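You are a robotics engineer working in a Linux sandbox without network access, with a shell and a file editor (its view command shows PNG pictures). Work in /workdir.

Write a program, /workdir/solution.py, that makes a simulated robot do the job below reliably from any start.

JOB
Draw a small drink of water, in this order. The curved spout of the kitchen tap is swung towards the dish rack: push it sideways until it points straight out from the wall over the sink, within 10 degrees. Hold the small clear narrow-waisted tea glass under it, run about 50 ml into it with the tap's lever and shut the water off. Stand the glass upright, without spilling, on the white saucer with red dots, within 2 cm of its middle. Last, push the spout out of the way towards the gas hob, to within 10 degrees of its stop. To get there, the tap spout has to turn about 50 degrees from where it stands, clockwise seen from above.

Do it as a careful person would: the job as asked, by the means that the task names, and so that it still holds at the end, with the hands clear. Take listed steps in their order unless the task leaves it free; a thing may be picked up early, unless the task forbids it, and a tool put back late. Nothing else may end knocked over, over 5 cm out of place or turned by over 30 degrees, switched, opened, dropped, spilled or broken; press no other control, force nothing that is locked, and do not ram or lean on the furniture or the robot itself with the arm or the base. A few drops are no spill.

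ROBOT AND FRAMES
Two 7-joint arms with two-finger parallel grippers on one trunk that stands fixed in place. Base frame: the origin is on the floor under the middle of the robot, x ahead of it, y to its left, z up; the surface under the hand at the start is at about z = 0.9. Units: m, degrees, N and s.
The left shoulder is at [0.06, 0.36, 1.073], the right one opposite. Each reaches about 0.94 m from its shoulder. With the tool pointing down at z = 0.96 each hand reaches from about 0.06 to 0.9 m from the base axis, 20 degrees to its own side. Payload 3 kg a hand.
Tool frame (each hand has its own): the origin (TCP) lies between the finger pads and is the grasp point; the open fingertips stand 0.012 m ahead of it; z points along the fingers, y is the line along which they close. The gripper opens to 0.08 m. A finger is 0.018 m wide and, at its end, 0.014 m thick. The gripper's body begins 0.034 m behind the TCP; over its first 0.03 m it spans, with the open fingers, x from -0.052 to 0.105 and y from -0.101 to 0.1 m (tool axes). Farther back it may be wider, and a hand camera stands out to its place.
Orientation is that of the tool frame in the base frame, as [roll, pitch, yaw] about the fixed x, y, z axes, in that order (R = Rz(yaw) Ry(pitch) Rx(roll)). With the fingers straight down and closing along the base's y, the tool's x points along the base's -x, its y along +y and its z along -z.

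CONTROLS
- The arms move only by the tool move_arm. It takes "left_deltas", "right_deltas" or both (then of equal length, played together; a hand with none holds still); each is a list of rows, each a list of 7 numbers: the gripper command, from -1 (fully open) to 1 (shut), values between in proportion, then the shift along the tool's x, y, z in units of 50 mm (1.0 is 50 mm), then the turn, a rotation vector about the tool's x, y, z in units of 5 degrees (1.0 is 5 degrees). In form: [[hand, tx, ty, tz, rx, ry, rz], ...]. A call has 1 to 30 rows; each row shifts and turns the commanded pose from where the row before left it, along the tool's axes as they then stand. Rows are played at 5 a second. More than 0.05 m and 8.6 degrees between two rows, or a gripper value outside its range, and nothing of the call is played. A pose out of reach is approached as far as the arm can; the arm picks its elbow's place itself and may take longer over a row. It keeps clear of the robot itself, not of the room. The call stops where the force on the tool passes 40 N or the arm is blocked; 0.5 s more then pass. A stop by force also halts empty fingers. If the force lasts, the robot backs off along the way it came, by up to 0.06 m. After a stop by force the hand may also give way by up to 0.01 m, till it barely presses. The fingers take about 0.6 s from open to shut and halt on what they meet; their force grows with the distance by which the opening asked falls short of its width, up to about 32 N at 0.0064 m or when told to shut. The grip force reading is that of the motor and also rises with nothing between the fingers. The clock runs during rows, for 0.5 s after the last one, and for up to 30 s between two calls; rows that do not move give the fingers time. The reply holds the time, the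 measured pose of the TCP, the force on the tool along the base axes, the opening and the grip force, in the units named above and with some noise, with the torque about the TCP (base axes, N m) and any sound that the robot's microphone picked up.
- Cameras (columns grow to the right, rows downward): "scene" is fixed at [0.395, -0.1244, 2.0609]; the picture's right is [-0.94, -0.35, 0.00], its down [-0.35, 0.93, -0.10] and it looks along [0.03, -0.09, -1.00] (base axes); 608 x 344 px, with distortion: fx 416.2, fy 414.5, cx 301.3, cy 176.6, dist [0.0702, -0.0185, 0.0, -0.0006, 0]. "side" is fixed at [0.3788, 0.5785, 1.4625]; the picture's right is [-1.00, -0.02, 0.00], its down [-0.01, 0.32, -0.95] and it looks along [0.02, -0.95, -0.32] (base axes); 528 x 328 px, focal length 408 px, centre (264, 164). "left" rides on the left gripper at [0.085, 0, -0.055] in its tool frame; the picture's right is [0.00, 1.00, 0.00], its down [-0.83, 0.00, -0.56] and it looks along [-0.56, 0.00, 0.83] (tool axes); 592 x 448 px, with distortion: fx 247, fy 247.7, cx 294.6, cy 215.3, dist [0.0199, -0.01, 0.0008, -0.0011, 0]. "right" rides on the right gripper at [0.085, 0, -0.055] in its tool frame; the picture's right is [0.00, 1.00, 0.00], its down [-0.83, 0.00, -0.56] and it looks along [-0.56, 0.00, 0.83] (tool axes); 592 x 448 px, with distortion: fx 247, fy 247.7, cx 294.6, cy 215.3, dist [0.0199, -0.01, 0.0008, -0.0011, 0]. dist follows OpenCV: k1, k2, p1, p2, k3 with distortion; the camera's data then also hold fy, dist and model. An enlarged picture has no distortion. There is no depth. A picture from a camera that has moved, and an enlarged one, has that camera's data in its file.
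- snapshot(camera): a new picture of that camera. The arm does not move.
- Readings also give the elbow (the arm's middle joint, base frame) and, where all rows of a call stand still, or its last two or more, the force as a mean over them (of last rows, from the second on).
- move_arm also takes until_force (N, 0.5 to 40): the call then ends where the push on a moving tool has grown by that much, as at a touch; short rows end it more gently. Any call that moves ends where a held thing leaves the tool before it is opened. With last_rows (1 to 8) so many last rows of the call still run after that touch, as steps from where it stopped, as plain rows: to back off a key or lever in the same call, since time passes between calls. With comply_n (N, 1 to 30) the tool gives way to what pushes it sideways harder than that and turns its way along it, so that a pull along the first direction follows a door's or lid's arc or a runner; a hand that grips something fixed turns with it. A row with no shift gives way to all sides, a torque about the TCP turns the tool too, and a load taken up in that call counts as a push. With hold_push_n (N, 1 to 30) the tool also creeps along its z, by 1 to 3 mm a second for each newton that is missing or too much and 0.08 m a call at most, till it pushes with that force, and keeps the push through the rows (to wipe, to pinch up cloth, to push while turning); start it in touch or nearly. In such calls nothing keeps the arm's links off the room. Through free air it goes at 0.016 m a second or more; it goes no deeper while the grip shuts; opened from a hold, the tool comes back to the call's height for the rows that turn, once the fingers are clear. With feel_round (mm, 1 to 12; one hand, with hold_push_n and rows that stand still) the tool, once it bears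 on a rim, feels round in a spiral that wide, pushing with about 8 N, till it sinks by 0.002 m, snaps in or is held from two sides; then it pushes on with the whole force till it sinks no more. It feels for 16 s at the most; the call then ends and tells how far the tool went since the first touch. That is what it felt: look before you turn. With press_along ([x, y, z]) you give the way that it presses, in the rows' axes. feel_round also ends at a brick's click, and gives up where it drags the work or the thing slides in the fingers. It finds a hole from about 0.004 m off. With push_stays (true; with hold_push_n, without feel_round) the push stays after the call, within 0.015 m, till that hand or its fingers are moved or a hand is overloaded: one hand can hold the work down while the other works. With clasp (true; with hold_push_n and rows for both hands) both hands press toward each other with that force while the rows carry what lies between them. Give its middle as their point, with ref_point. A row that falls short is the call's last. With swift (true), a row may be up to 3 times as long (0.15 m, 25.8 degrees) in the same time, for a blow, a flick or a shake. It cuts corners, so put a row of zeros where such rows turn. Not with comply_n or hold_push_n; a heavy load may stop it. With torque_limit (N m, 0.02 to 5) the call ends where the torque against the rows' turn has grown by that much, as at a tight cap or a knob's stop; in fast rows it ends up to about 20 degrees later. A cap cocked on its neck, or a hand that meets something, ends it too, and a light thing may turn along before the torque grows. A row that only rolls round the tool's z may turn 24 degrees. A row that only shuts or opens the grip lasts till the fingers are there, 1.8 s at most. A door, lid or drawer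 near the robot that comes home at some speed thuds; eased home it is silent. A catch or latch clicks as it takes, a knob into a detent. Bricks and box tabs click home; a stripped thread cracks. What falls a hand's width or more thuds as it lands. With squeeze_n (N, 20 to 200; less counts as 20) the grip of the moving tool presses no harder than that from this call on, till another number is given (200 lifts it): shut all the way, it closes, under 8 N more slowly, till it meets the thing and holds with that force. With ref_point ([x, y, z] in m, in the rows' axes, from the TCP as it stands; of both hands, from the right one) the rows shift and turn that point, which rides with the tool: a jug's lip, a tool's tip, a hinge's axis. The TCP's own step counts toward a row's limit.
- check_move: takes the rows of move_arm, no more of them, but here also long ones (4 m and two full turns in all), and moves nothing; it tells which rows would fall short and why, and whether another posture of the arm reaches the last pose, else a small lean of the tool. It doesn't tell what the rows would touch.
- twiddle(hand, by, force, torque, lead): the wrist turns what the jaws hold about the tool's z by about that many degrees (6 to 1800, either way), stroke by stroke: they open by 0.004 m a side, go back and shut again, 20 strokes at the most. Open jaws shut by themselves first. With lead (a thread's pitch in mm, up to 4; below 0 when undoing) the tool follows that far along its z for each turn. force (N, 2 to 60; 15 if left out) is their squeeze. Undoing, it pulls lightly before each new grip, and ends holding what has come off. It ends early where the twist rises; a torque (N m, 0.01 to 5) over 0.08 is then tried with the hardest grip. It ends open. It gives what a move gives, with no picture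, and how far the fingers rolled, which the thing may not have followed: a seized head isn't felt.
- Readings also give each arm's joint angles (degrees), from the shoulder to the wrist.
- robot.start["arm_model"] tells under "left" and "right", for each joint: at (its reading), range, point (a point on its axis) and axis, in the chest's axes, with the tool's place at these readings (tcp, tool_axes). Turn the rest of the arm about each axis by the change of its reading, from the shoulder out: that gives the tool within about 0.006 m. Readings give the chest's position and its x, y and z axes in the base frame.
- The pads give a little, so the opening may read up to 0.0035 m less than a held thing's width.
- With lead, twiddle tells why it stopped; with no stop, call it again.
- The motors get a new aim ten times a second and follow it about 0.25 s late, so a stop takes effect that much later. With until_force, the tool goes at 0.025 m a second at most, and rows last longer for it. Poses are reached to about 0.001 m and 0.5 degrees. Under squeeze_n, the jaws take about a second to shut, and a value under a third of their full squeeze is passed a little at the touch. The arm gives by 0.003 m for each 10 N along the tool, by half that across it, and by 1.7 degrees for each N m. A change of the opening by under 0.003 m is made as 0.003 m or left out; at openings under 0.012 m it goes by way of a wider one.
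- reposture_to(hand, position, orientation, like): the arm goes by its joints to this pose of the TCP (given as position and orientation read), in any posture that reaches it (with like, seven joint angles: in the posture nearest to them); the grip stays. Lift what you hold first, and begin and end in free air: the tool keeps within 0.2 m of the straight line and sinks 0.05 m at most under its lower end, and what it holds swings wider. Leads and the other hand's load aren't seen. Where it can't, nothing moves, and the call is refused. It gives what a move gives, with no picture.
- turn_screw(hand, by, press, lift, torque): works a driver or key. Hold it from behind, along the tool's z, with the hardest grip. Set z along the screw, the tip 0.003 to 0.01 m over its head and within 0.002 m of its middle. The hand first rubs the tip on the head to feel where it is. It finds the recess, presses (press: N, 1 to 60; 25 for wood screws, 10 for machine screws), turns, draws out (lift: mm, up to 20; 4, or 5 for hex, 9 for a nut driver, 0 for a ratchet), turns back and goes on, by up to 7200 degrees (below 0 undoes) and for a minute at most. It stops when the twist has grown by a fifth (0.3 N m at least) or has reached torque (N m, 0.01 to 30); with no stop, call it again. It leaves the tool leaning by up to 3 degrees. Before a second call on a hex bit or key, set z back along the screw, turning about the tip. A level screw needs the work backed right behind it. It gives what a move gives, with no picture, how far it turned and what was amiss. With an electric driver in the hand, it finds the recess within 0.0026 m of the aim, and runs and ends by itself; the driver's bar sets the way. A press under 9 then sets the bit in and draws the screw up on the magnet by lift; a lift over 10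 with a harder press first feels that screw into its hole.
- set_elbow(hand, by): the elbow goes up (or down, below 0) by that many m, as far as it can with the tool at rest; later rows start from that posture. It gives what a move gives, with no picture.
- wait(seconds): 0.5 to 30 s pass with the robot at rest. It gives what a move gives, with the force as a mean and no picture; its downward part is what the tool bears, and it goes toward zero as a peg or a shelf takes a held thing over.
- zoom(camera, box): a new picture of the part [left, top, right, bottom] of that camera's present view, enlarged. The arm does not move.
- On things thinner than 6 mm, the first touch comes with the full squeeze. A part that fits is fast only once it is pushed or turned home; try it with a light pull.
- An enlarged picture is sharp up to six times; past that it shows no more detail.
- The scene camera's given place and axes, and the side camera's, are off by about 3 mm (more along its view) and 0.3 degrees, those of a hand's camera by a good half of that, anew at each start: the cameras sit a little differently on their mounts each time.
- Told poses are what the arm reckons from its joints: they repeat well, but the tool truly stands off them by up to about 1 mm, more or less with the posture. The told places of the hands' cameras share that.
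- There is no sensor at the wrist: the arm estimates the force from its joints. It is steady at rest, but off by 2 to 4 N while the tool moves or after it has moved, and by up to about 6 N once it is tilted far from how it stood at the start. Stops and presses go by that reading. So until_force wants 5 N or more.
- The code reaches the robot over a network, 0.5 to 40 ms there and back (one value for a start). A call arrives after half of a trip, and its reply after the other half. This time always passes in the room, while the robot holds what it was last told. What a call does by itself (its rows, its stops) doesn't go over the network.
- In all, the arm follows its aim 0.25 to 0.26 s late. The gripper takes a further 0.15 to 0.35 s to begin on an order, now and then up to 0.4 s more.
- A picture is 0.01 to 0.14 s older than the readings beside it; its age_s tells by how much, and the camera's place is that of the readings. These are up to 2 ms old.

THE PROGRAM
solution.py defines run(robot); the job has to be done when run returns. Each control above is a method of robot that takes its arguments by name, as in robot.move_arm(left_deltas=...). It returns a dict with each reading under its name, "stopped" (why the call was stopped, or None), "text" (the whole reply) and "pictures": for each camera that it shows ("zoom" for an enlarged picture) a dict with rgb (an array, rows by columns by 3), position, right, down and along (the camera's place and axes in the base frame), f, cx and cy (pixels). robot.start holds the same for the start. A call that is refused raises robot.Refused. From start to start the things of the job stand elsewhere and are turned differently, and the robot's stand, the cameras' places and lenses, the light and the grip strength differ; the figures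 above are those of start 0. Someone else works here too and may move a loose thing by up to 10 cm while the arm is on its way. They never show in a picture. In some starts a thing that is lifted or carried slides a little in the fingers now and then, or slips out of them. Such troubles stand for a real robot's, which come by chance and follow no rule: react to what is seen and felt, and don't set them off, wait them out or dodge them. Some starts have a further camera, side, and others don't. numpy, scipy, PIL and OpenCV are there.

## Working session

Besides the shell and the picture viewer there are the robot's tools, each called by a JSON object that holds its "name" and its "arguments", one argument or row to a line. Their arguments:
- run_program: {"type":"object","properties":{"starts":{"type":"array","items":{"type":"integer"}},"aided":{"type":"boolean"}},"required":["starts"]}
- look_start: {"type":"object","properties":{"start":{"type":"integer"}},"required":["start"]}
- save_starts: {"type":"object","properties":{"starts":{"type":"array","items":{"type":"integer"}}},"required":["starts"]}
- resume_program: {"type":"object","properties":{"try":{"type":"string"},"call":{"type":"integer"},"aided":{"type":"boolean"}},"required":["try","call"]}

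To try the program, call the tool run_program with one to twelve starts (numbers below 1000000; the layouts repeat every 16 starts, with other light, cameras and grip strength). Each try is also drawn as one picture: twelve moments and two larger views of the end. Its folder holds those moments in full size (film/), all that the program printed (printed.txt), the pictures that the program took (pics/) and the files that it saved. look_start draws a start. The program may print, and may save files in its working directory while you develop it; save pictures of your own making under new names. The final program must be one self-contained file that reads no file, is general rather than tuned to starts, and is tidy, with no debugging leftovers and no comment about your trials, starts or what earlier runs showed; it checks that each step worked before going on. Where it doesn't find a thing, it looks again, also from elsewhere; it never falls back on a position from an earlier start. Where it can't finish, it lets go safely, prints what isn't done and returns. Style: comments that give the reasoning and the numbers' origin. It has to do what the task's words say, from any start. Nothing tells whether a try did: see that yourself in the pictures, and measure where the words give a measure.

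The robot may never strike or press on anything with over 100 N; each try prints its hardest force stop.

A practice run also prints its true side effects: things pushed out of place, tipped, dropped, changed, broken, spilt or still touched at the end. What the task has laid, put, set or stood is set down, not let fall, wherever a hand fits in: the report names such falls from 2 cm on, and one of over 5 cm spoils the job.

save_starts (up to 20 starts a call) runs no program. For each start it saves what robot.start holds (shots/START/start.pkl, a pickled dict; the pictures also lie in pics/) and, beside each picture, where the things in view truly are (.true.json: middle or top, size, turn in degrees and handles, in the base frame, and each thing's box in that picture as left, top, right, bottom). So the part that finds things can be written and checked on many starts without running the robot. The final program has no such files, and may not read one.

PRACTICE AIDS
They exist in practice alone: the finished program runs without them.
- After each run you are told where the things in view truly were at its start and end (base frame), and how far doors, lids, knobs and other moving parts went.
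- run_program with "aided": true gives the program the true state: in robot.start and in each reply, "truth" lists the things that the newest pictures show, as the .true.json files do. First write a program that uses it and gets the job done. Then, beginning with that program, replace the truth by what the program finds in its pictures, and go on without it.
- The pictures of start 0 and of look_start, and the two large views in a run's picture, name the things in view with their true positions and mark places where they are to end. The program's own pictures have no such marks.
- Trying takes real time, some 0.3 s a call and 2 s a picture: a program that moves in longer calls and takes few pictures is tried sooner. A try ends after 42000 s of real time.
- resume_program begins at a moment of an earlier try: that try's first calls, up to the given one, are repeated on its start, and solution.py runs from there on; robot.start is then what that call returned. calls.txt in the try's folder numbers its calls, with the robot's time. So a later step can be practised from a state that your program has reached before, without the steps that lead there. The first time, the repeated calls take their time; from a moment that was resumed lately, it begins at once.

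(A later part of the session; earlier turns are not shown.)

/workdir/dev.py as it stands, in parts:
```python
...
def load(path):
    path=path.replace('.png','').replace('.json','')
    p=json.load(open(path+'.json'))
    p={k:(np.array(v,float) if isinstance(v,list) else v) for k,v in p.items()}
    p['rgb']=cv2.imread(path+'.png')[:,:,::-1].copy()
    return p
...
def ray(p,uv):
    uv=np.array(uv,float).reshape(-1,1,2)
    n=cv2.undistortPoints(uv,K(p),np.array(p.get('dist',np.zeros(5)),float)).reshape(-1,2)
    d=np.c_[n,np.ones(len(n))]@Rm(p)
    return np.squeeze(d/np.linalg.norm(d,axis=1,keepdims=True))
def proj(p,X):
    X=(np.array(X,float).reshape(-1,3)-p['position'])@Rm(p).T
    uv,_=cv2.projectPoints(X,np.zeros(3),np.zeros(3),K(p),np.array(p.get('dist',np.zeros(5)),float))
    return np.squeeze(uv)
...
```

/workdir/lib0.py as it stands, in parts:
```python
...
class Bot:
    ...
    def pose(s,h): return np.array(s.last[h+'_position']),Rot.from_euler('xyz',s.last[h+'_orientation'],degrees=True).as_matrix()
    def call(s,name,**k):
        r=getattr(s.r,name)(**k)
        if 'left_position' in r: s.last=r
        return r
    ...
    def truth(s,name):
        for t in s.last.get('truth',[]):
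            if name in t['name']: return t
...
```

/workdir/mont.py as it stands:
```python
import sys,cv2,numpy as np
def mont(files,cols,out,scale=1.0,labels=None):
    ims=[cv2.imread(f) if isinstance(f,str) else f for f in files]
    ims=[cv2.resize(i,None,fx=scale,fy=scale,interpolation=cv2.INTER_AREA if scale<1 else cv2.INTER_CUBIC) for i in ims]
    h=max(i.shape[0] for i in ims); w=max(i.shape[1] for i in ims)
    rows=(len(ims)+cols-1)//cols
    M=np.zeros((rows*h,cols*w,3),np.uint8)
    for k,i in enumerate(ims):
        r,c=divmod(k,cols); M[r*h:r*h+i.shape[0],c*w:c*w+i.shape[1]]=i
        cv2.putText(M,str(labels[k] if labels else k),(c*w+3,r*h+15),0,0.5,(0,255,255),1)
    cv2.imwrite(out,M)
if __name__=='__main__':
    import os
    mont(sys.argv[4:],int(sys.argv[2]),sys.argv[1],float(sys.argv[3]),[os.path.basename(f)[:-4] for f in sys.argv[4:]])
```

View /workdir/v/a.png

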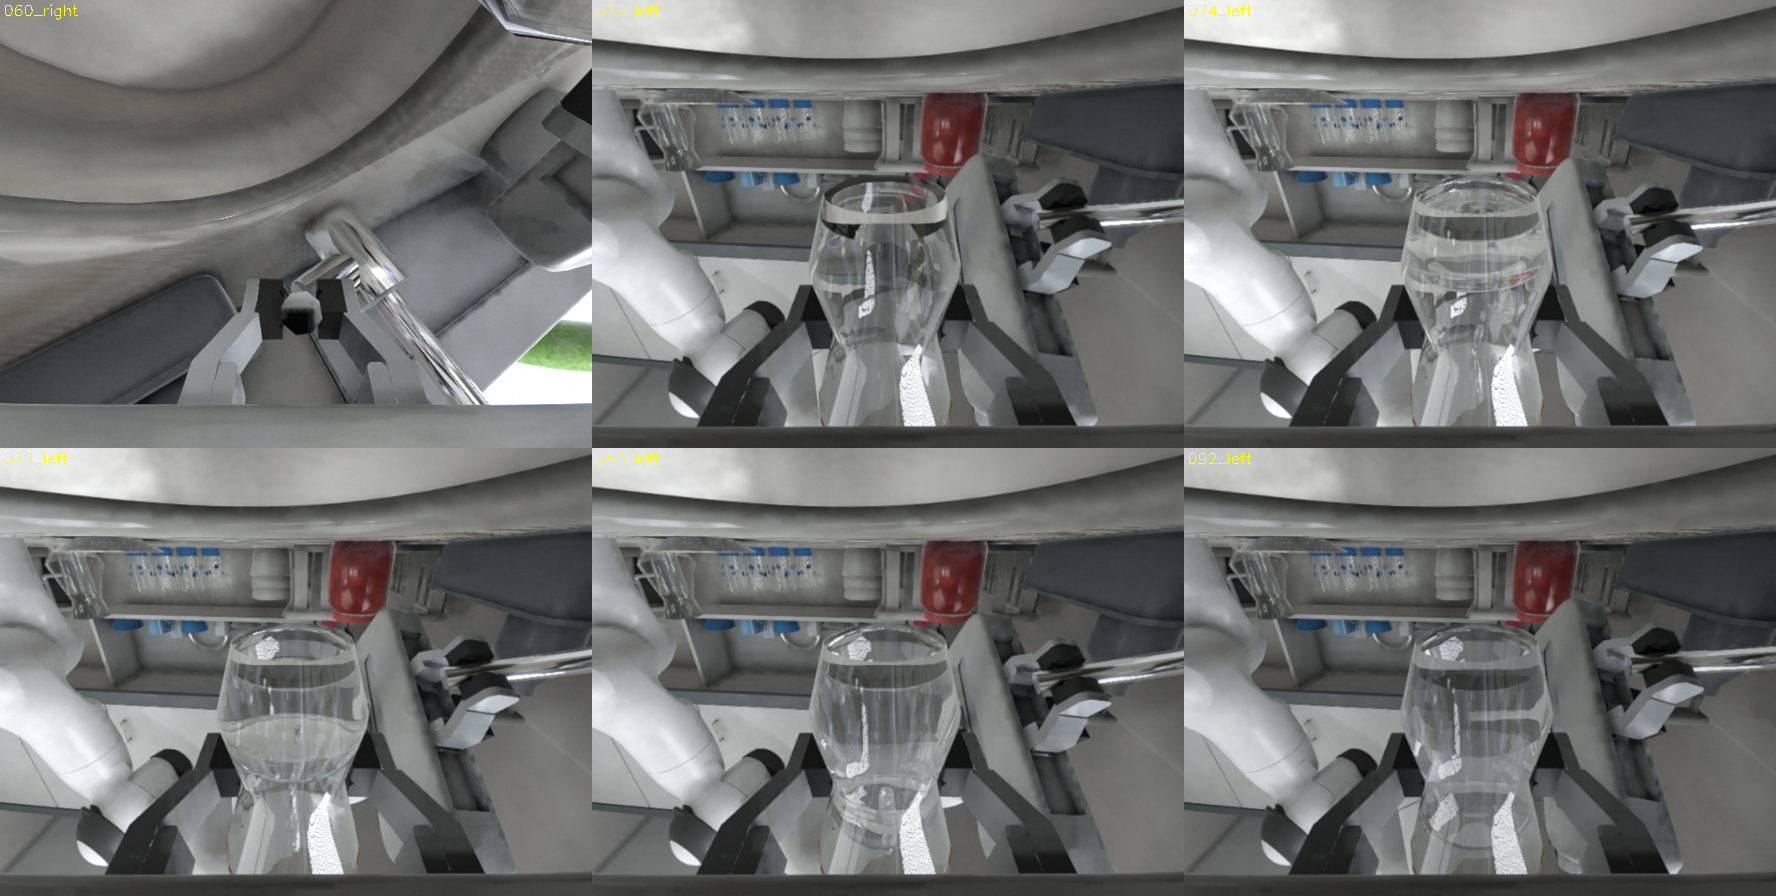

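View /workdir/runs/008_start0/film.png

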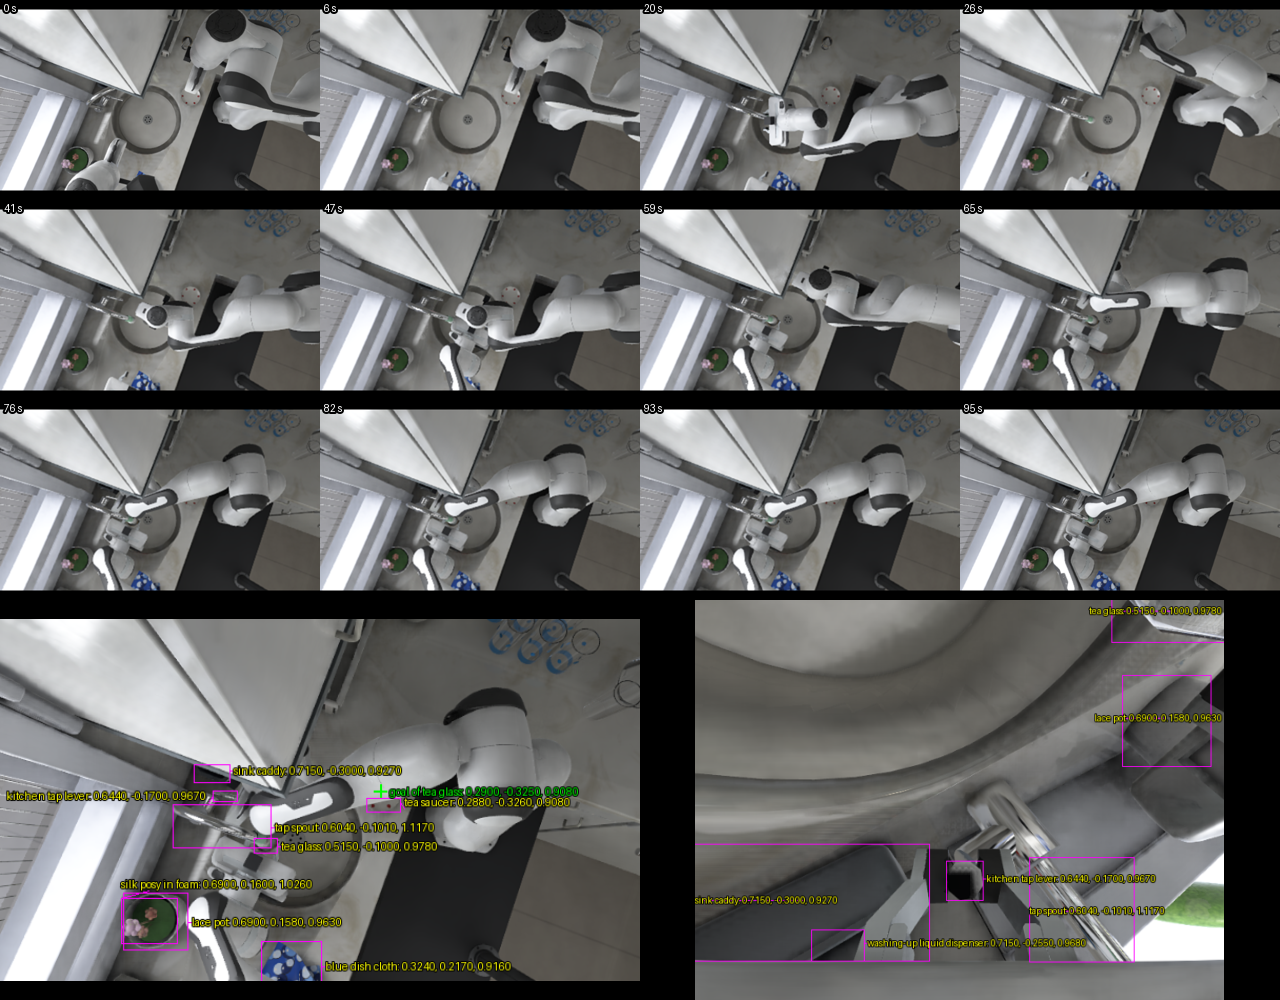

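```bash
cd /workdir; python3 -c "
import cv2,glob
from mont import mont
fs=sorted(glob.glob('runs/008_start0/pics/*left.png'))
import os
print(sorted(os.listdir('runs/007_start0/pics')))
fs=[sorted(glob.glob('runs/007_start0/pics/*left.png'))[-1]]+fs
ims=[cv2.flip(cv2.imread(f)[160:440,200:390],-1) for f in fs]
mont(ims,3,'v/a.png',3,[f[-12:] for f in fs])
"; cat runs/008_start0/pics/092_left.json
```

```text
['000_left.json', '000_left.png', '000_right.json', '000_right.png', '000_scene.json', '000_scene.png', '000_side.json', '000_side.png', '021_right.json', '021_right.png', '022_zoom.json', '022_zoom.png', '029_right.json', '029_right.png', '030_zoom.json', '030_zoom.png', '033_left.json', '033_left.png', '034_zoom.json', '034_zoom.png', '037_left.json', '037_left.png', '038_side.json', '038_side.png', '043_right.json', '043_right.png', '044_zoom.json', '044_zoom.png', '048_left.json', '048_left.png', '054_right.json', '054_right.png', '056_right.json', '056_right.png', '057_side.json', '057_side.png', '059_right.json', '059_right.png']
{"position": [0.5215, -0.0307, 0.9112], "right": [0.9963, -0.0858, -0.0018], "down": [0.0367, 0.4064, 0.9129], "along": [-0.0777, -0.9097, 0.4081], "f": 247.0, "cx": 294.6, "cy": 215.3, "fy": 247.7, "dist": [0.0199, -0.01, 0.0008, -0.0011, 0], "model": "radial", "age_s": 0.045}
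```

View /workdir/v/a.png

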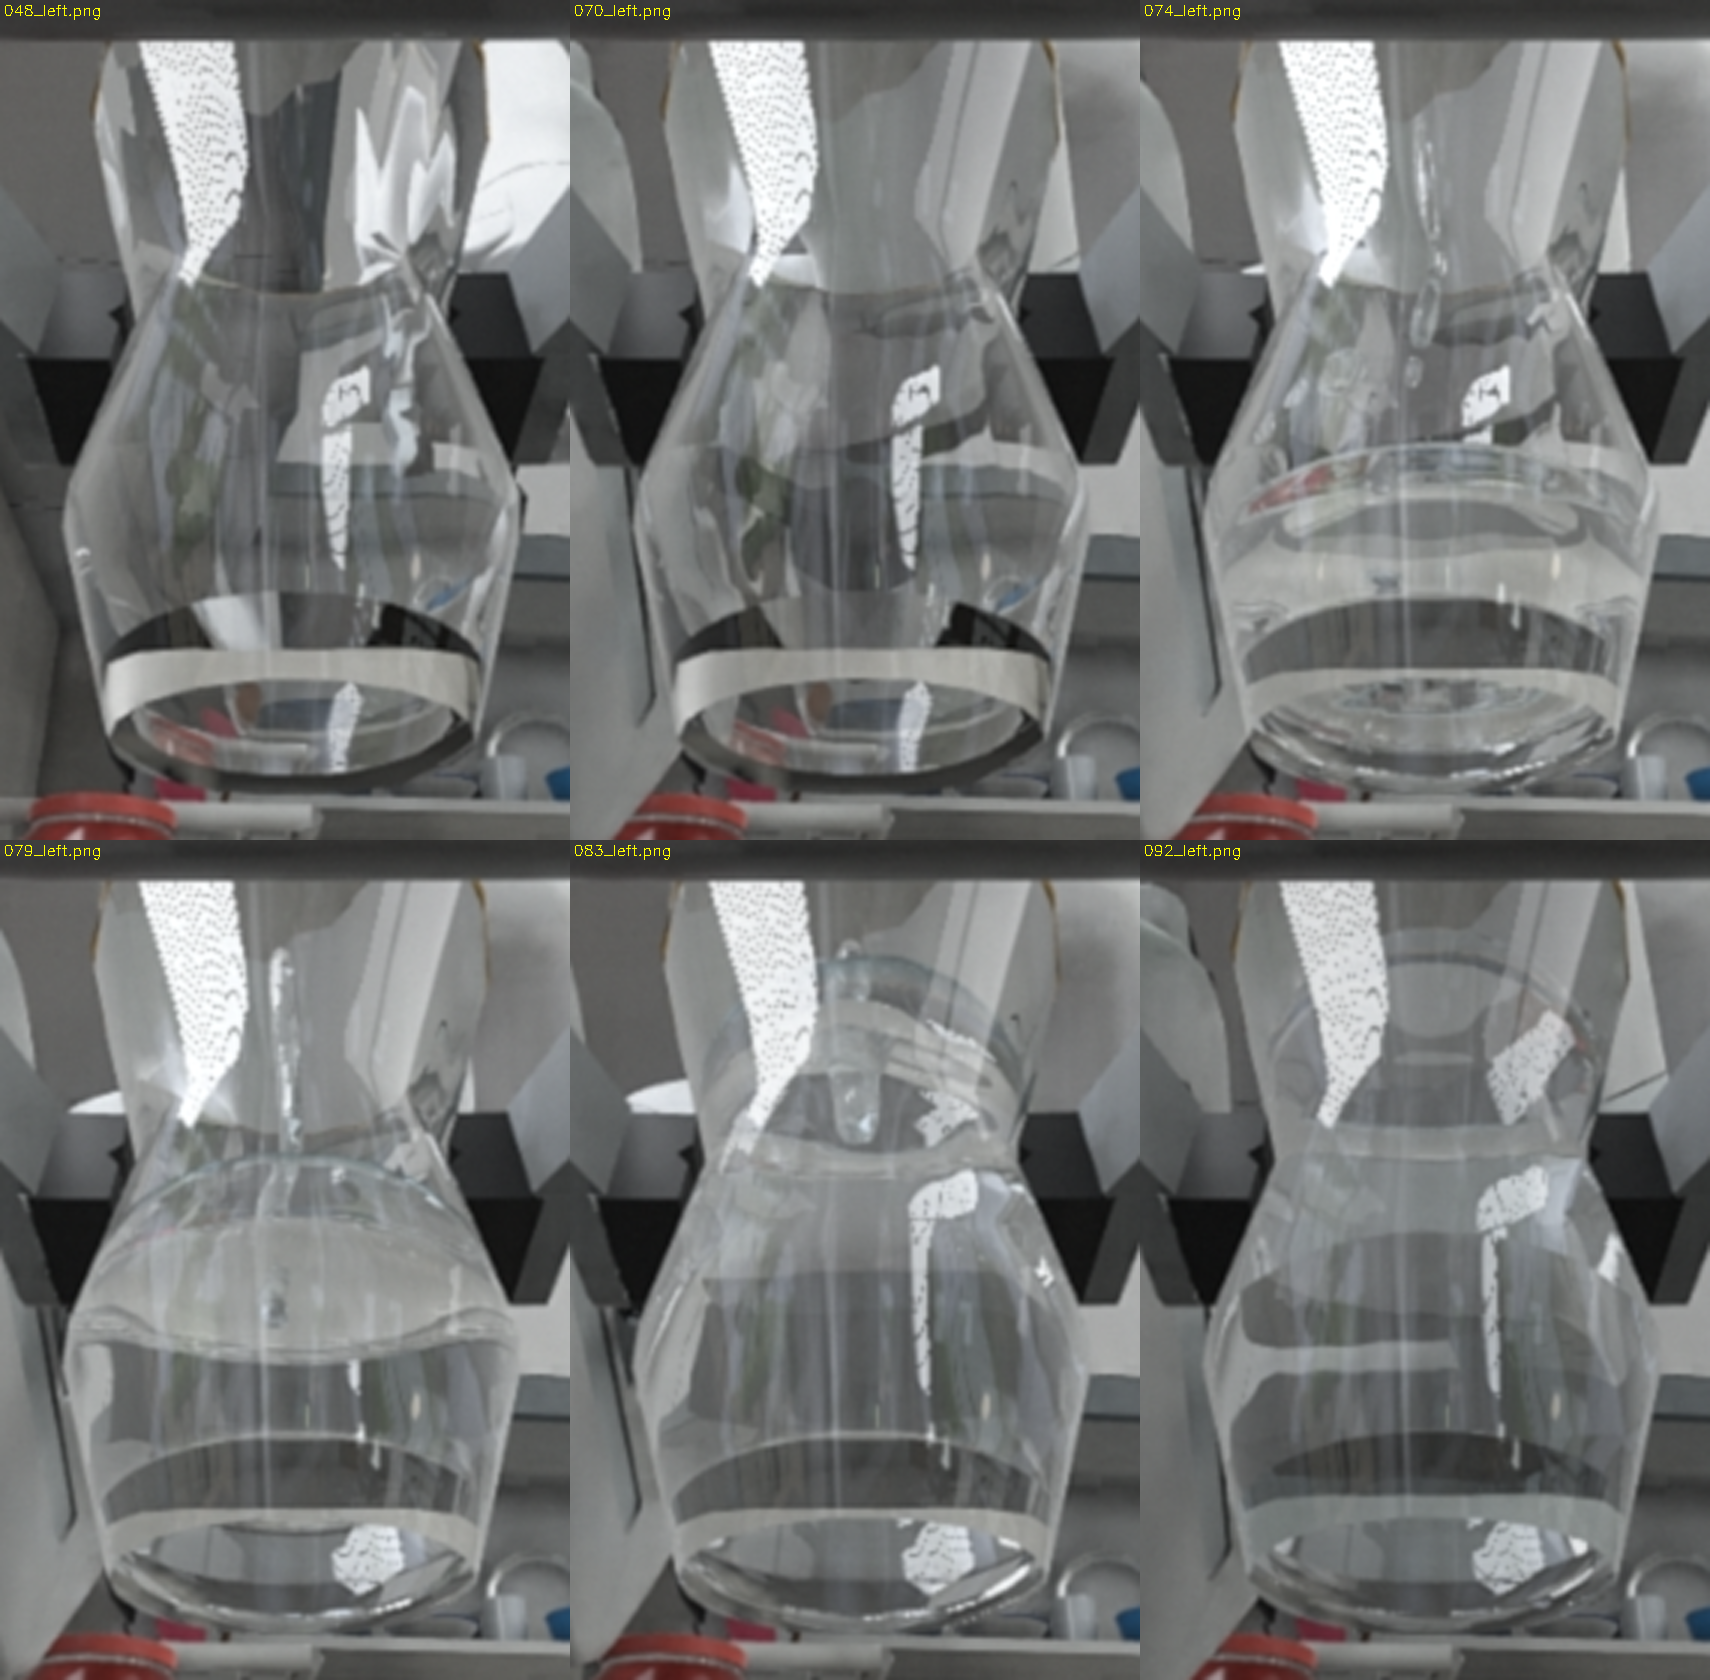

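```bash
cd /workdir; cat > t6.py <<'E'
from dev import *
from mont import mont
fs=sorted(glob.glob('runs/008_start0/pics/*left.png'))
ps=[load(f) for f in fs]
p=ps[0]
print([q['position'] for q in ps],[q['along'] for q in ps])
# silhouette points measured in the x3 flipped crop of tile 1 (offset 570)
def px(x,y): return (200+189-((x)+0.5)/3+0.5,160+279-((y)+0.5)/3+0.5)
pairs={'foot':((105,725),(478,725)),'belly':((62,520),(520,505)),'waist':((135,300),(445,300)),'rim':((92,118),(488,118))}
for n,(a,b) in pairs.items():
    da,db=ray(p,px(*a)),ray(p,px(*b))
    ha,hb=da[:2]/np.linalg.norm(da[:2]),db[:2]/np.linalg.norm(db[:2])
    half=np.arccos(ha@hb)/2; mid=(ha+hb)/np.linalg.norm(ha+hb)
    D=np.linalg.norm(np.array([0.5155,-0.100])-p['position'][:2])
    print(n,'r',D*np.sin(half),'z',p['position'][2]+D*np.cos(half)*da[2]/np.linalg.norm(da[:2])-0.935,'c',p['position'][:2]+D*mid)
for y in (600,650,680,445,1155-840,955-840):
    d=ray(p,px(290,y)); 
    print(y,[round(p['position'][2]+(D-r)*d[2]/np.linalg.norm(d[:2])-0.935,4) for r in (0.016,0.018,0.02,0.022)])
ims=[]
for q in ps[1:]:
    d=np.abs(cv2.GaussianBlur(q['rgb'].astype('f4'),(0,0),1)-cv2.GaussianBlur(p['rgb'].astype('f4'),(0,0),1))
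    ims.append(cv2.flip(np.clip(d*6,0,255).astype('u1')[160:440,200:390],-1))
mont(ims,4,'v/a.png',2.3)
E
python3 t6.py; python3 mont.py v/b.png 2 1.3 runs/007_start0/pics/034_zoom.png runs/007_start0/pics/044_zoom.png
```

```text
[array([ 0.5216, -0.0307,  0.9112]), array([ 0.5216, -0.0307,  0.9112]), array([ 0.5215, -0.0307,  0.9112]), array([ 0.5215, -0.0307,  0.9112]), array([ 0.5215, -0.0307,  0.9112])] [array([-0.0777, -0.9097,  0.408 ]), array([-0.0777, -0.9097,  0.408 ]), array([-0.0777, -0.9097,  0.408 ]), array([-0.0777, -0.9097,  0.408 ]), array([-0.0777, -0.9097,  0.4081])]
foot r 0.01793409101764876 z -0.000130524341125815 c [ 0.515 -0.1  ]
belly r 0.024320680663671983 z 0.020059402529259973 c [ 0.515  -0.0999]
waist r 0.019555089632778286 z 0.054184106013224875 c [ 0.5151 -0.1   ]
rim r 0.02761368448011093 z 0.08013137845061191 c [ 0.5152 -0.1   ]
600 [np.float64(0.0067), np.float64(0.0055), np.float64(0.0044), np.float64(0.0032)]
650 [np.float64(0.0021), np.float64(0.0011), np.float64(0.0001), np.float64(-0.0008)]
680 [np.float64(-0.0005), np.float64(-0.0014), np.float64(-0.0023), np.float64(-0.0031)]
445 [np.float64(0.0228), np.float64(0.0211), np.float64(0.0193), np.float64(0.0176)]
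315 [np.float64(0.0392), np.float64(0.0369), np.float64(0.0345), np.float64(0.0321)]
115 [np.float64(0.0715), np.float64(0.068), np.float64(0.0644), np.float64(0.0609)]
```

View /workdir/v/a.png

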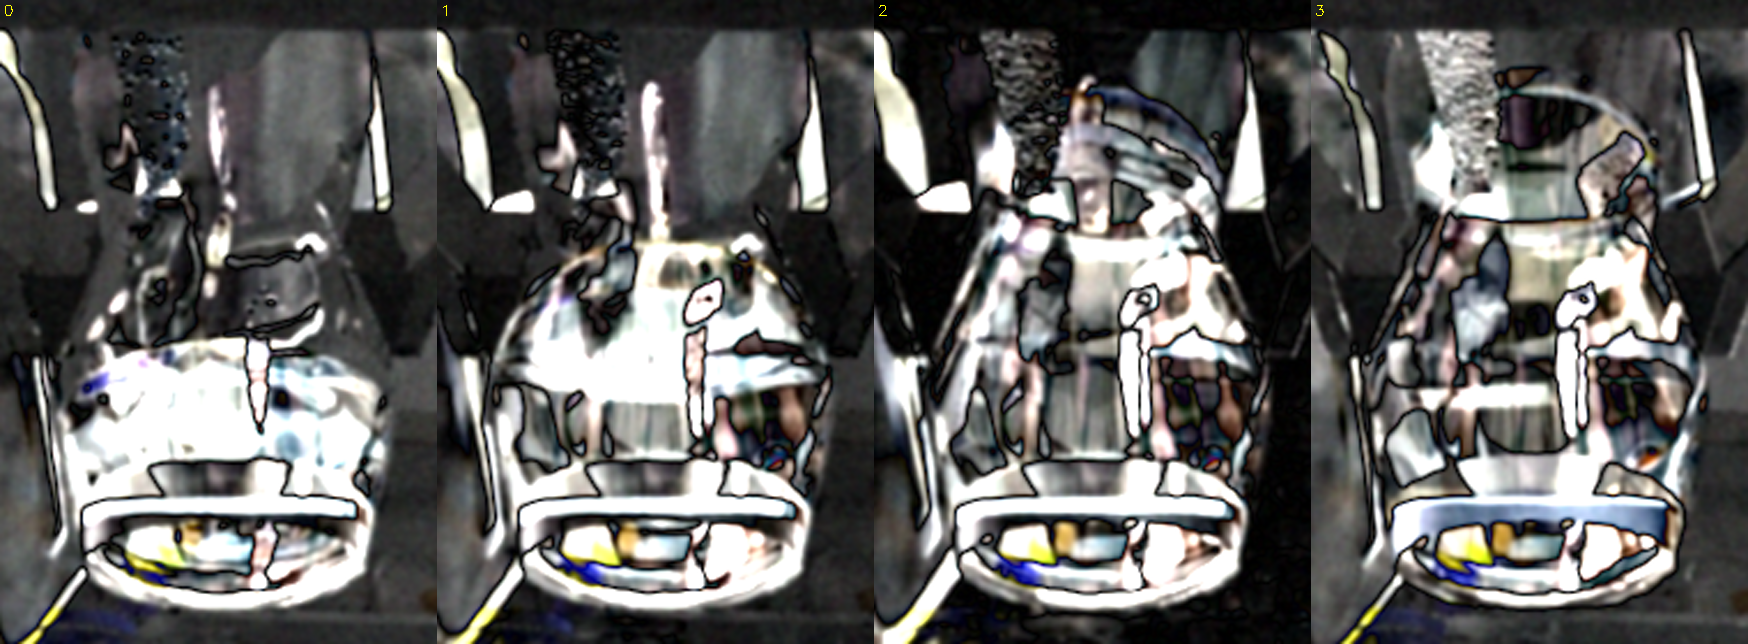

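View /workdir/v/b.png

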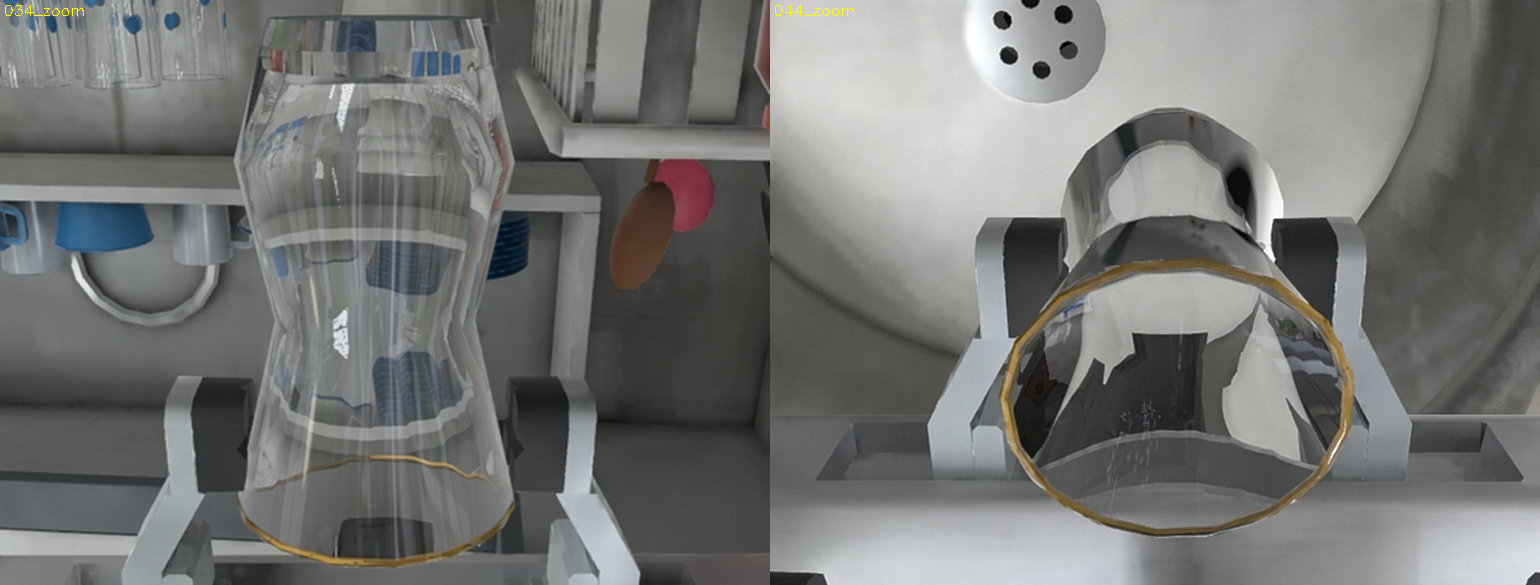

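```bash
cd /workdir; cat > exp2.py <<'E'
def run(robot):
    import time
    b=Bot(robot); b.g={'left':1,'right':1}
    p,R=b.pose('right'); hinge=np.array([0.688,-0.166,0.96])
    def at(a):
        Q=Rot.from_euler('y',a,degrees=True).as_matrix(); return hinge+Q@(p-hinge),Q@R
    cur=(p,R)
    def to(a):
        nonlocal cur
        q,Q=at(a); row=[1,*(cur[1].T@(q-cur[0])/0.05),*(np.degrees(Rot.from_matrix(cur[1].T@Q).as_rotvec())/5)]
        cur=(q,Q)
        r=b.call('move_arm',right_deltas=[[float(x) for x in row]]); 
        print('a',a,r['t'],r['right_position'],r['right_ft_force'],'L',r['left_ft_force'],(b.truth('lever') or {}).get('now'))
    def snap():
        r=b.call('snapshot',camera='left'); print('S',r.get('t'),r['pictures']['left'].get('age_s'),(b.truth('lever') or {}).get('now'),r.get('left_ft_force'),[l for l in r['text'].split('\n') if not l.startswith(('left_','right_','chest','t:','right j'))])
    snap(); time.sleep(0.3); snap()
    to(4)
    for i in range(28):
        snap(); time.sleep(0.45)
    to(-1)
    for i in range(3):
        snap(); time.sleep(0.45)
    print(b.last['truth'])
E
cat lib0.py exp2.py > solution.py
```

```text
(no output)
```

{"name": "resume_program", "arguments": {
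  "try": "007_start0",
  "call": 49,
  "aided": true
}}

```text
start 0: the program ran to its end; ended at 86 s after 35 calls; force stops 0; side effects: tea glass is still touched; tap lever is still touched; picture: runs/009_start0/film.png
truly, at the start (base frame, m): tap spout middle [0.638, -0.173, 1.117], turned to 50.0 degrees (shut -35.0, open 50.0); tea glass middle [0.407, -0.568, 0.943], turned 173.0 degrees; tea saucer middle [0.288, -0.326, 0.908], turned -161.0 degrees; glass wall cupboard door middle [0.478, -0.321, 1.754], turned to 0.0 degrees (shut 0.0, open 92.0); serving spoon middle [0.53, -0.521, 1.005], turned 119.0 degrees; silk posy in foam middle [0.69, 0.16, 1.026], turned -90.0 degrees; lace pot middle [0.69, 0.158, 0.963], turned -90.0 degrees
truly, at the end (base frame, m): tap spout middle [0.604, -0.101, 1.117], turned to 0.7 degrees (shut -35.0, open 50.0); tea glass middle [0.515, -0.1, 0.978], turned -102.0 degrees; tea saucer middle [0.288, -0.326, 0.908], turned -161.0 degrees; kitchen tap lever middle [0.644, -0.17, 0.967], turned to -0.0 degrees (shut 0.0, open 48.0); washing-up liquid dispenser middle [0.715, -0.255, 0.968], turned -90.0 degrees; soap pump middle [0.7, -0.255, 1.06], slid to -0.0 (shut 0.0, open 0.014); sink caddy middle [0.715, -0.3, 0.927], turned -90.0 degrees; jar of pepper paste middle [0.58, -0.4, 0.95], turned -94.0 degrees; silk posy in foam middle [0.69, 0.16, 1.026], turned -90.0 degrees; lace pot middle [0.69, 0.158, 0.963], turned -90.0 degrees; serving spoon middle [0.574, -0.524, 1.009], turned 34.0 degrees; cutlery cup middle [0.55, -0.535, 0.967], turned -90.0 degrees; blue dish cloth middle [0.324, 0.217, 0.916], its own corners [[0.237, 0.247, 0.901], [0.285, 0.147, 0.902], [0.404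, 0.129, 0.901], [0.364, 0.329, 0.924]], 51% lying open; serving spoon middle [0.552, -0.556, 1.003], turned -82.0 degrees
truly, parts that move: tap spout turns from -35 (shut) to 50 (open) degrees: 50 at the start, 0.7 to 50 on the way, 0.7 at the end; glass wall cupboard door turns from 0 (shut) to 92 (open) degrees: 0 at the start, 0 to 0 on the way, 0 at the end; kitchen tap lever turns from 0 (shut) to 48 (open) degrees: 0 at the start, 0 to 3.7 on the way, -0 at the end; soap pump slides from 0 (shut) to 14 (open) mm: -0 at the start, -0 to -0 on the way, -0 at the end
3, 0.9721] [-2.0, -0.4, 6.4] L [-0.2, 0.6, -1.7] -0.0
S None 0.043 -0.0 None ['taken']
S None 0.044 -0.0 None ['taken']
S None 0.044 -0.0 None ['taken']
[{'name': 'tap spout', 'centre': [0.604, -0.101, 1.117], 'handles': [[0.615, -0.101, 1.2]], 'moves': 'turns', 'axis': [0.0, 0.0, 1.0], 'pivot': [0.7, -0.1, 0.9], 'now': 0.7, 'shut_open': [-35.0, 50.0]}, {'name': 'tea glass', 'centre': [0.515, -0.1, 0.978], 'size': [0.051, 0.053, 0.087], 'yaw': -102.0, 'tilt': 0, 'foot_top_z': [0.935, 1.022]}, {'name': 'tea saucer', 'centre': [0.288, -0.326, 0.908], 'size': [0.099, 0.101, 0.016], 'yaw': -161.0, 'tilt': 0, 'foot_top_z': [0.9, 0.916]}, {'name': 'kitchen tap lever', 'centre': [0.644, -0.17, 0.967], 'handles': [[0.62, -0.173, 0.972]], 'moves': 'turns', 'axis': [0.0, 1.0, 0.0], 'pivot': [0.688, -0.166, 0.96], 'now': -0.0, 'shut_open': [0.0, 48.0]}, {'name': 'washing-up liquid dispenser', 'centre': [0.715, -0.255, 0.968], 'size': [0.056, 0.056, 0.125], 'yaw': -90.0, 'tilt': 0, 'foot_top_z': [0.906, 1.031]}, {'name': 'soap pump', 'centre': [0.7, -0.255, 1.06], 'handles': [[0.715, -0.255, 1.066]], 'moves': 'slides', 'axis': [0.0, 0.0, -1.0], 'now': -0.0, 'shut_open': [0.0, 0.014]}, {'name': 'sink caddy', 'centre':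 [0.715, -0.3, 0.927], 'size': [0.2, 0.085, 0.055], 'yaw': -90.0, 'tilt': 0, 'foot_top_z': [0.9, 0.955]}, {'name': 'jar of pepper paste', 'centre': [0.58, -0.4, 0.95], 'size': [0.084, 0.08, 0.1], 'yaw': -94.0, 'tilt': 0, 'foot_top_z': [0.9, 1.0]}, {'name': 'silk posy in foam', 'centre': [0.69, 0.16, 1.026], 'size': [0.1, 0.1, 0.244], 'yaw': -90.0, 'tilt': 0, 'foot_top_z': [0.904, 1.148]}, {'name': 'lace pot', 'centre': [0.69, 0.158, 0.963], 'size': [0.12, 0.122, 0.125], 'yaw': -90.0, 'tilt': 0, 'foot_top_z': [0.9, 1.025]}, {'name': 'serving spoon', 'centre': [0.574, -0.524, 1.009], 'size': [0.198, 0.042, 0.009], 'yaw': 34.0, 'tilt': 67, 'foot_top_z': [0.915, 1.103]}, {'name': 'cutlery cup', 'centre': [0.55, -0.535, 0.967], 'size': [0.08, 0.08, 0.11], 'yaw': -90.0, 'tilt': 0, 'foot_top_z': [0.912, 1.022]}, {'name': 'blue dish cloth', 'centre': [0.324, 0.217, 0.916], 'corners': [[0.404, 0.129, 0.901], [0.364, 0.329, 0.924], [0.237, 0.247, 0.901], [0.285, 0.147, 0.902]], 'top_z': 0.953, 'own_corners': [[0.237, 0.247, 0.901], [0.285, 0.147, 0.902], [0.404, 0.129, 0.901], [0.364, 0.329, 0.924]], 'lies_open': 0.51}, {'name': 'serving spoon', 'centre': [0.552, -0.556, 1.003], 'size': [0.198, 0.042, 0.009], 'yaw': -82.0, 'tilt': 60, 'foot_top_z': [0.914, 1.093]}]
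```

```bash
cd /workdir; cat runs/009_start0/printed.txt | cut -c1-200 | head -8;  tail -36 runs/009_start0/calls.txt | tr '\n' ';'; python3 -c "
import cv2,glob
from mont import mont
fs=sorted(glob.glob('runs/009_start0/pics/*left.png'))
ims=[cv2.flip(cv2.imread(f)[160:440,200:390],-1) for f in fs]
mont(ims,9,'v/a.png',1.1,[f[-12:-9] for f in fs])
"
```

```text
S None 0.035 0.0 None ['taken']
S None 0.051 0.0 None ['taken']
a 4 70.4 [0.6163, -0.1733, 0.9767] [-1.8, -3.8, -0.5] L [0.0, 0.5, -1.8] 3.7
S None 0.041 3.7 None ['taken']
S None 0.042 3.7 None ['taken']
S None 0.032 3.7 None ['taken']
S None 0.032 3.7 None ['taken']
S None 0.022 3.7 None ['taken']
49 69.3 s snapshot;50 69.3 s snapshot;51 69.7 s snapshot;52 70.4 s move_arm;53 70.4 s snapshot;54 70.9 s snapshot;55 71.4 s snapshot;56 71.9 s snapshot;57 72.4 s snapshot;58 72.9 s snapshot;59 73.4 s snapshot;60 73.9 s snapshot;61 74.4 s snapshot;62 74.9 s snapshot;63 75.4 s snapshot;64 75.9 s snapshot;65 76.4 s snapshot;66 76.9 s snapshot;67 77.4 s snapshot;68 77.9 s snapshot;69 78.3 s snapshot;70 78.8 s snapshot;71 79.3 s snapshot;72 79.8 s snapshot;73 80.3 s snapshot;74 80.8 s snapshot;75 81.3 s snapshot;76 81.8 s snapshot;77 82.3 s snapshot;78 82.8 s snapshot;79 83.3 s snapshot;80 83.8 s snapshot;81 85.0 s move_arm;82 85.0 s snapshot;83 85.5 s snapshot;84 86.0 s snapshot;
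```

View /workdir/v/a.png

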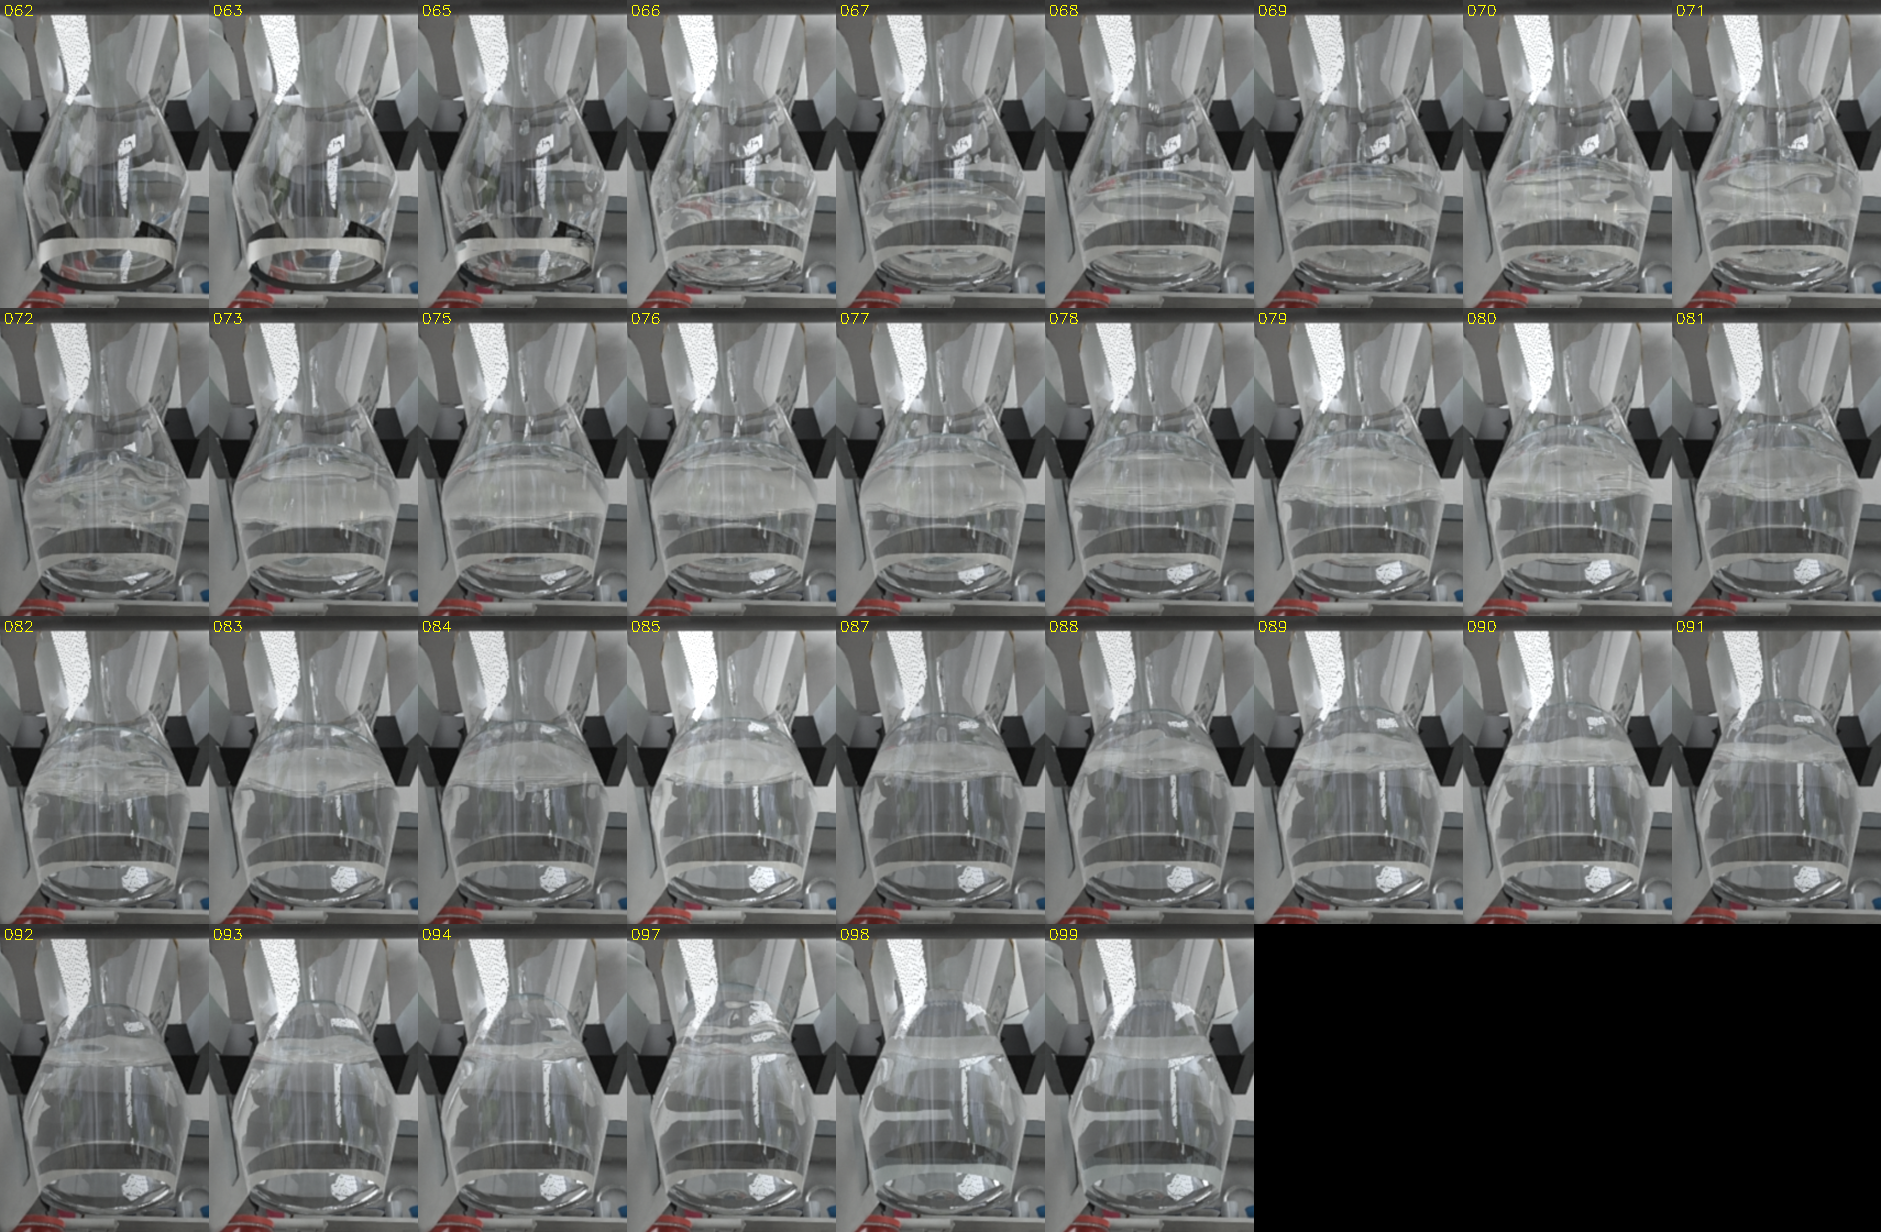

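```bash
cd /workdir; grep -n "tea glass" runs/007_start0/printed.txt | cut -c1-250; cat > t7.py <<'E'
from dev import *
from mont import mont
p=load('runs/007_start0/pics/034_zoom.png'); print({k:v for k,v in p.items() if k!='rgb'})
s=1.3
pairs={'foot':((265,20),(481,17)),'belly':((235,160),(512,160)),'waist':((273,320),(474,320)),'rim':((237,500),(515,505))}
C=np.array([0.41,-0.15])
for n,(a,b) in pairs.items():
    da,db=ray(p,np.array(a)/s),ray(p,np.array(b)/s)
    ha,hb=da[:2]/np.linalg.norm(da[:2]),db[:2]/np.linalg.norm(db[:2])
    half=np.arccos(ha@hb)/2; mid=(ha+hb)/np.linalg.norm(ha+hb)
    D=np.linalg.norm(C-p['position'][:2])
    print(n,'r',D*np.sin(half),'z',p['position'][2]+D*np.cos(half)*da[2]/np.linalg.norm(da[:2])-0.95,'c',p['position'][:2]+D*mid)
cv2.imwrite('v/b.png',cv2.resize(cv2.flip(p['rgb'][:,150:430,::-1],-1),None,fx=3.3,fy=3.3,interpolation=cv2.INTER_CUBIC))
fs=sorted(glob.glob('runs/009_start0/pics/*left.png'))
ps=[load(f) for f in fs]
foot=np.array([0.515,-0.1,0.935])
hs=np.arange(0,0.075,0.0005); rs=np.interp(hs,[0,0.021,0.052,0.087],[0.0175,0.0243,0.0192,0.026])-0.0015
def unwrap(p):
    d=p['position']-foot; a0=np.arctan2(d[1],d[0]); az=a0+np.radians(np.linspace(-60,60,81))
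    X=foot+np.stack([rs[:,None]*np.cos(az),rs[:,None]*np.sin(az),hs[:,None]+0*az],-1)
    uv=proj(p,X).reshape(len(hs),-1,2).astype('f4')
    return cv2.remap(cv2.GaussianBlur(p['rgb'].astype('f4'),(0,0),0.7),uv[...,0],uv[...,1],cv2.INTER_LINEAR)
U=[unwrap(p) for p in ps]
def diff(a,b):
    g=np.median(b[-40:]/(a[-40:]+1),axis=(0,1)); return np.abs(b-g*(a+1)).mean(-1)
ims=[u[::-1,:,::-1].astype('u1') for u in U]
D1=[diff(a,b) for a,b in zip(U,U[1:])]
D2=[diff(U[2],b) for b in U[1:]]
g=lambda d:cv2.cvtColor(np.clip(d[::-1]*12,0,255).astype('u1'),cv2.COLOR_GRAY2BGR)
mont(ims[1:17]+[g(d) for d in D1[:16]]+[g(d) for d in D2[:16]]+ims[17:]+[g(d) for d in D1[16:]]+[g(d) for d in D2[16:]],16,'v/a.png',1.4)
E
python3 t7.py
```

```text
21:{'name': 'tea glass', 'centre': [0.408, -0.151, 0.993], 'size': [0.051, 0.053, 0.087], 'yaw': -102.0, 'tilt': 0, 'foot_top_z': [0.95, 1.037]}
28:{'name': 'tea glass', 'centre': [0.408, -0.151, 0.993], 'size': [0.051, 0.053, 0.087], 'yaw': -102.0, 'tilt': 0, 'foot_top_z': [0.95, 1.037]}
31:{'name': 'tea glass', 'centre': [0.515, -0.101, 0.978], 'size': [0.051, 0.053, 0.087], 'yaw': -102.0, 'tilt': 0, 'foot_top_z': [0.935, 1.022]}
{'position': array([0.4235, 0.0167, 0.9432]), 'right': array([ 0.9964, -0.0843, -0.0014]), 'down': array([0.0356, 0.4066, 0.9129]), 'along': array([-0.0764, -0.9097,  0.4081]), 'f': 736.9, 'cx': 295.7, 'cy': 315.0, 'age_s': 0.041}
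foot r 0.017370109476314573 z -0.001117628711742591 c [ 0.4076 -0.1498]
belly r 0.023485430164248634 z 0.020592254557245893 c [ 0.4076 -0.1498]
waist r 0.018334668760651932 z 0.04924050132015623 c [ 0.4075 -0.1498]
rim r 0.027408271161995502 z 0.08512045274066726 c [ 0.4079 -0.1498]
```

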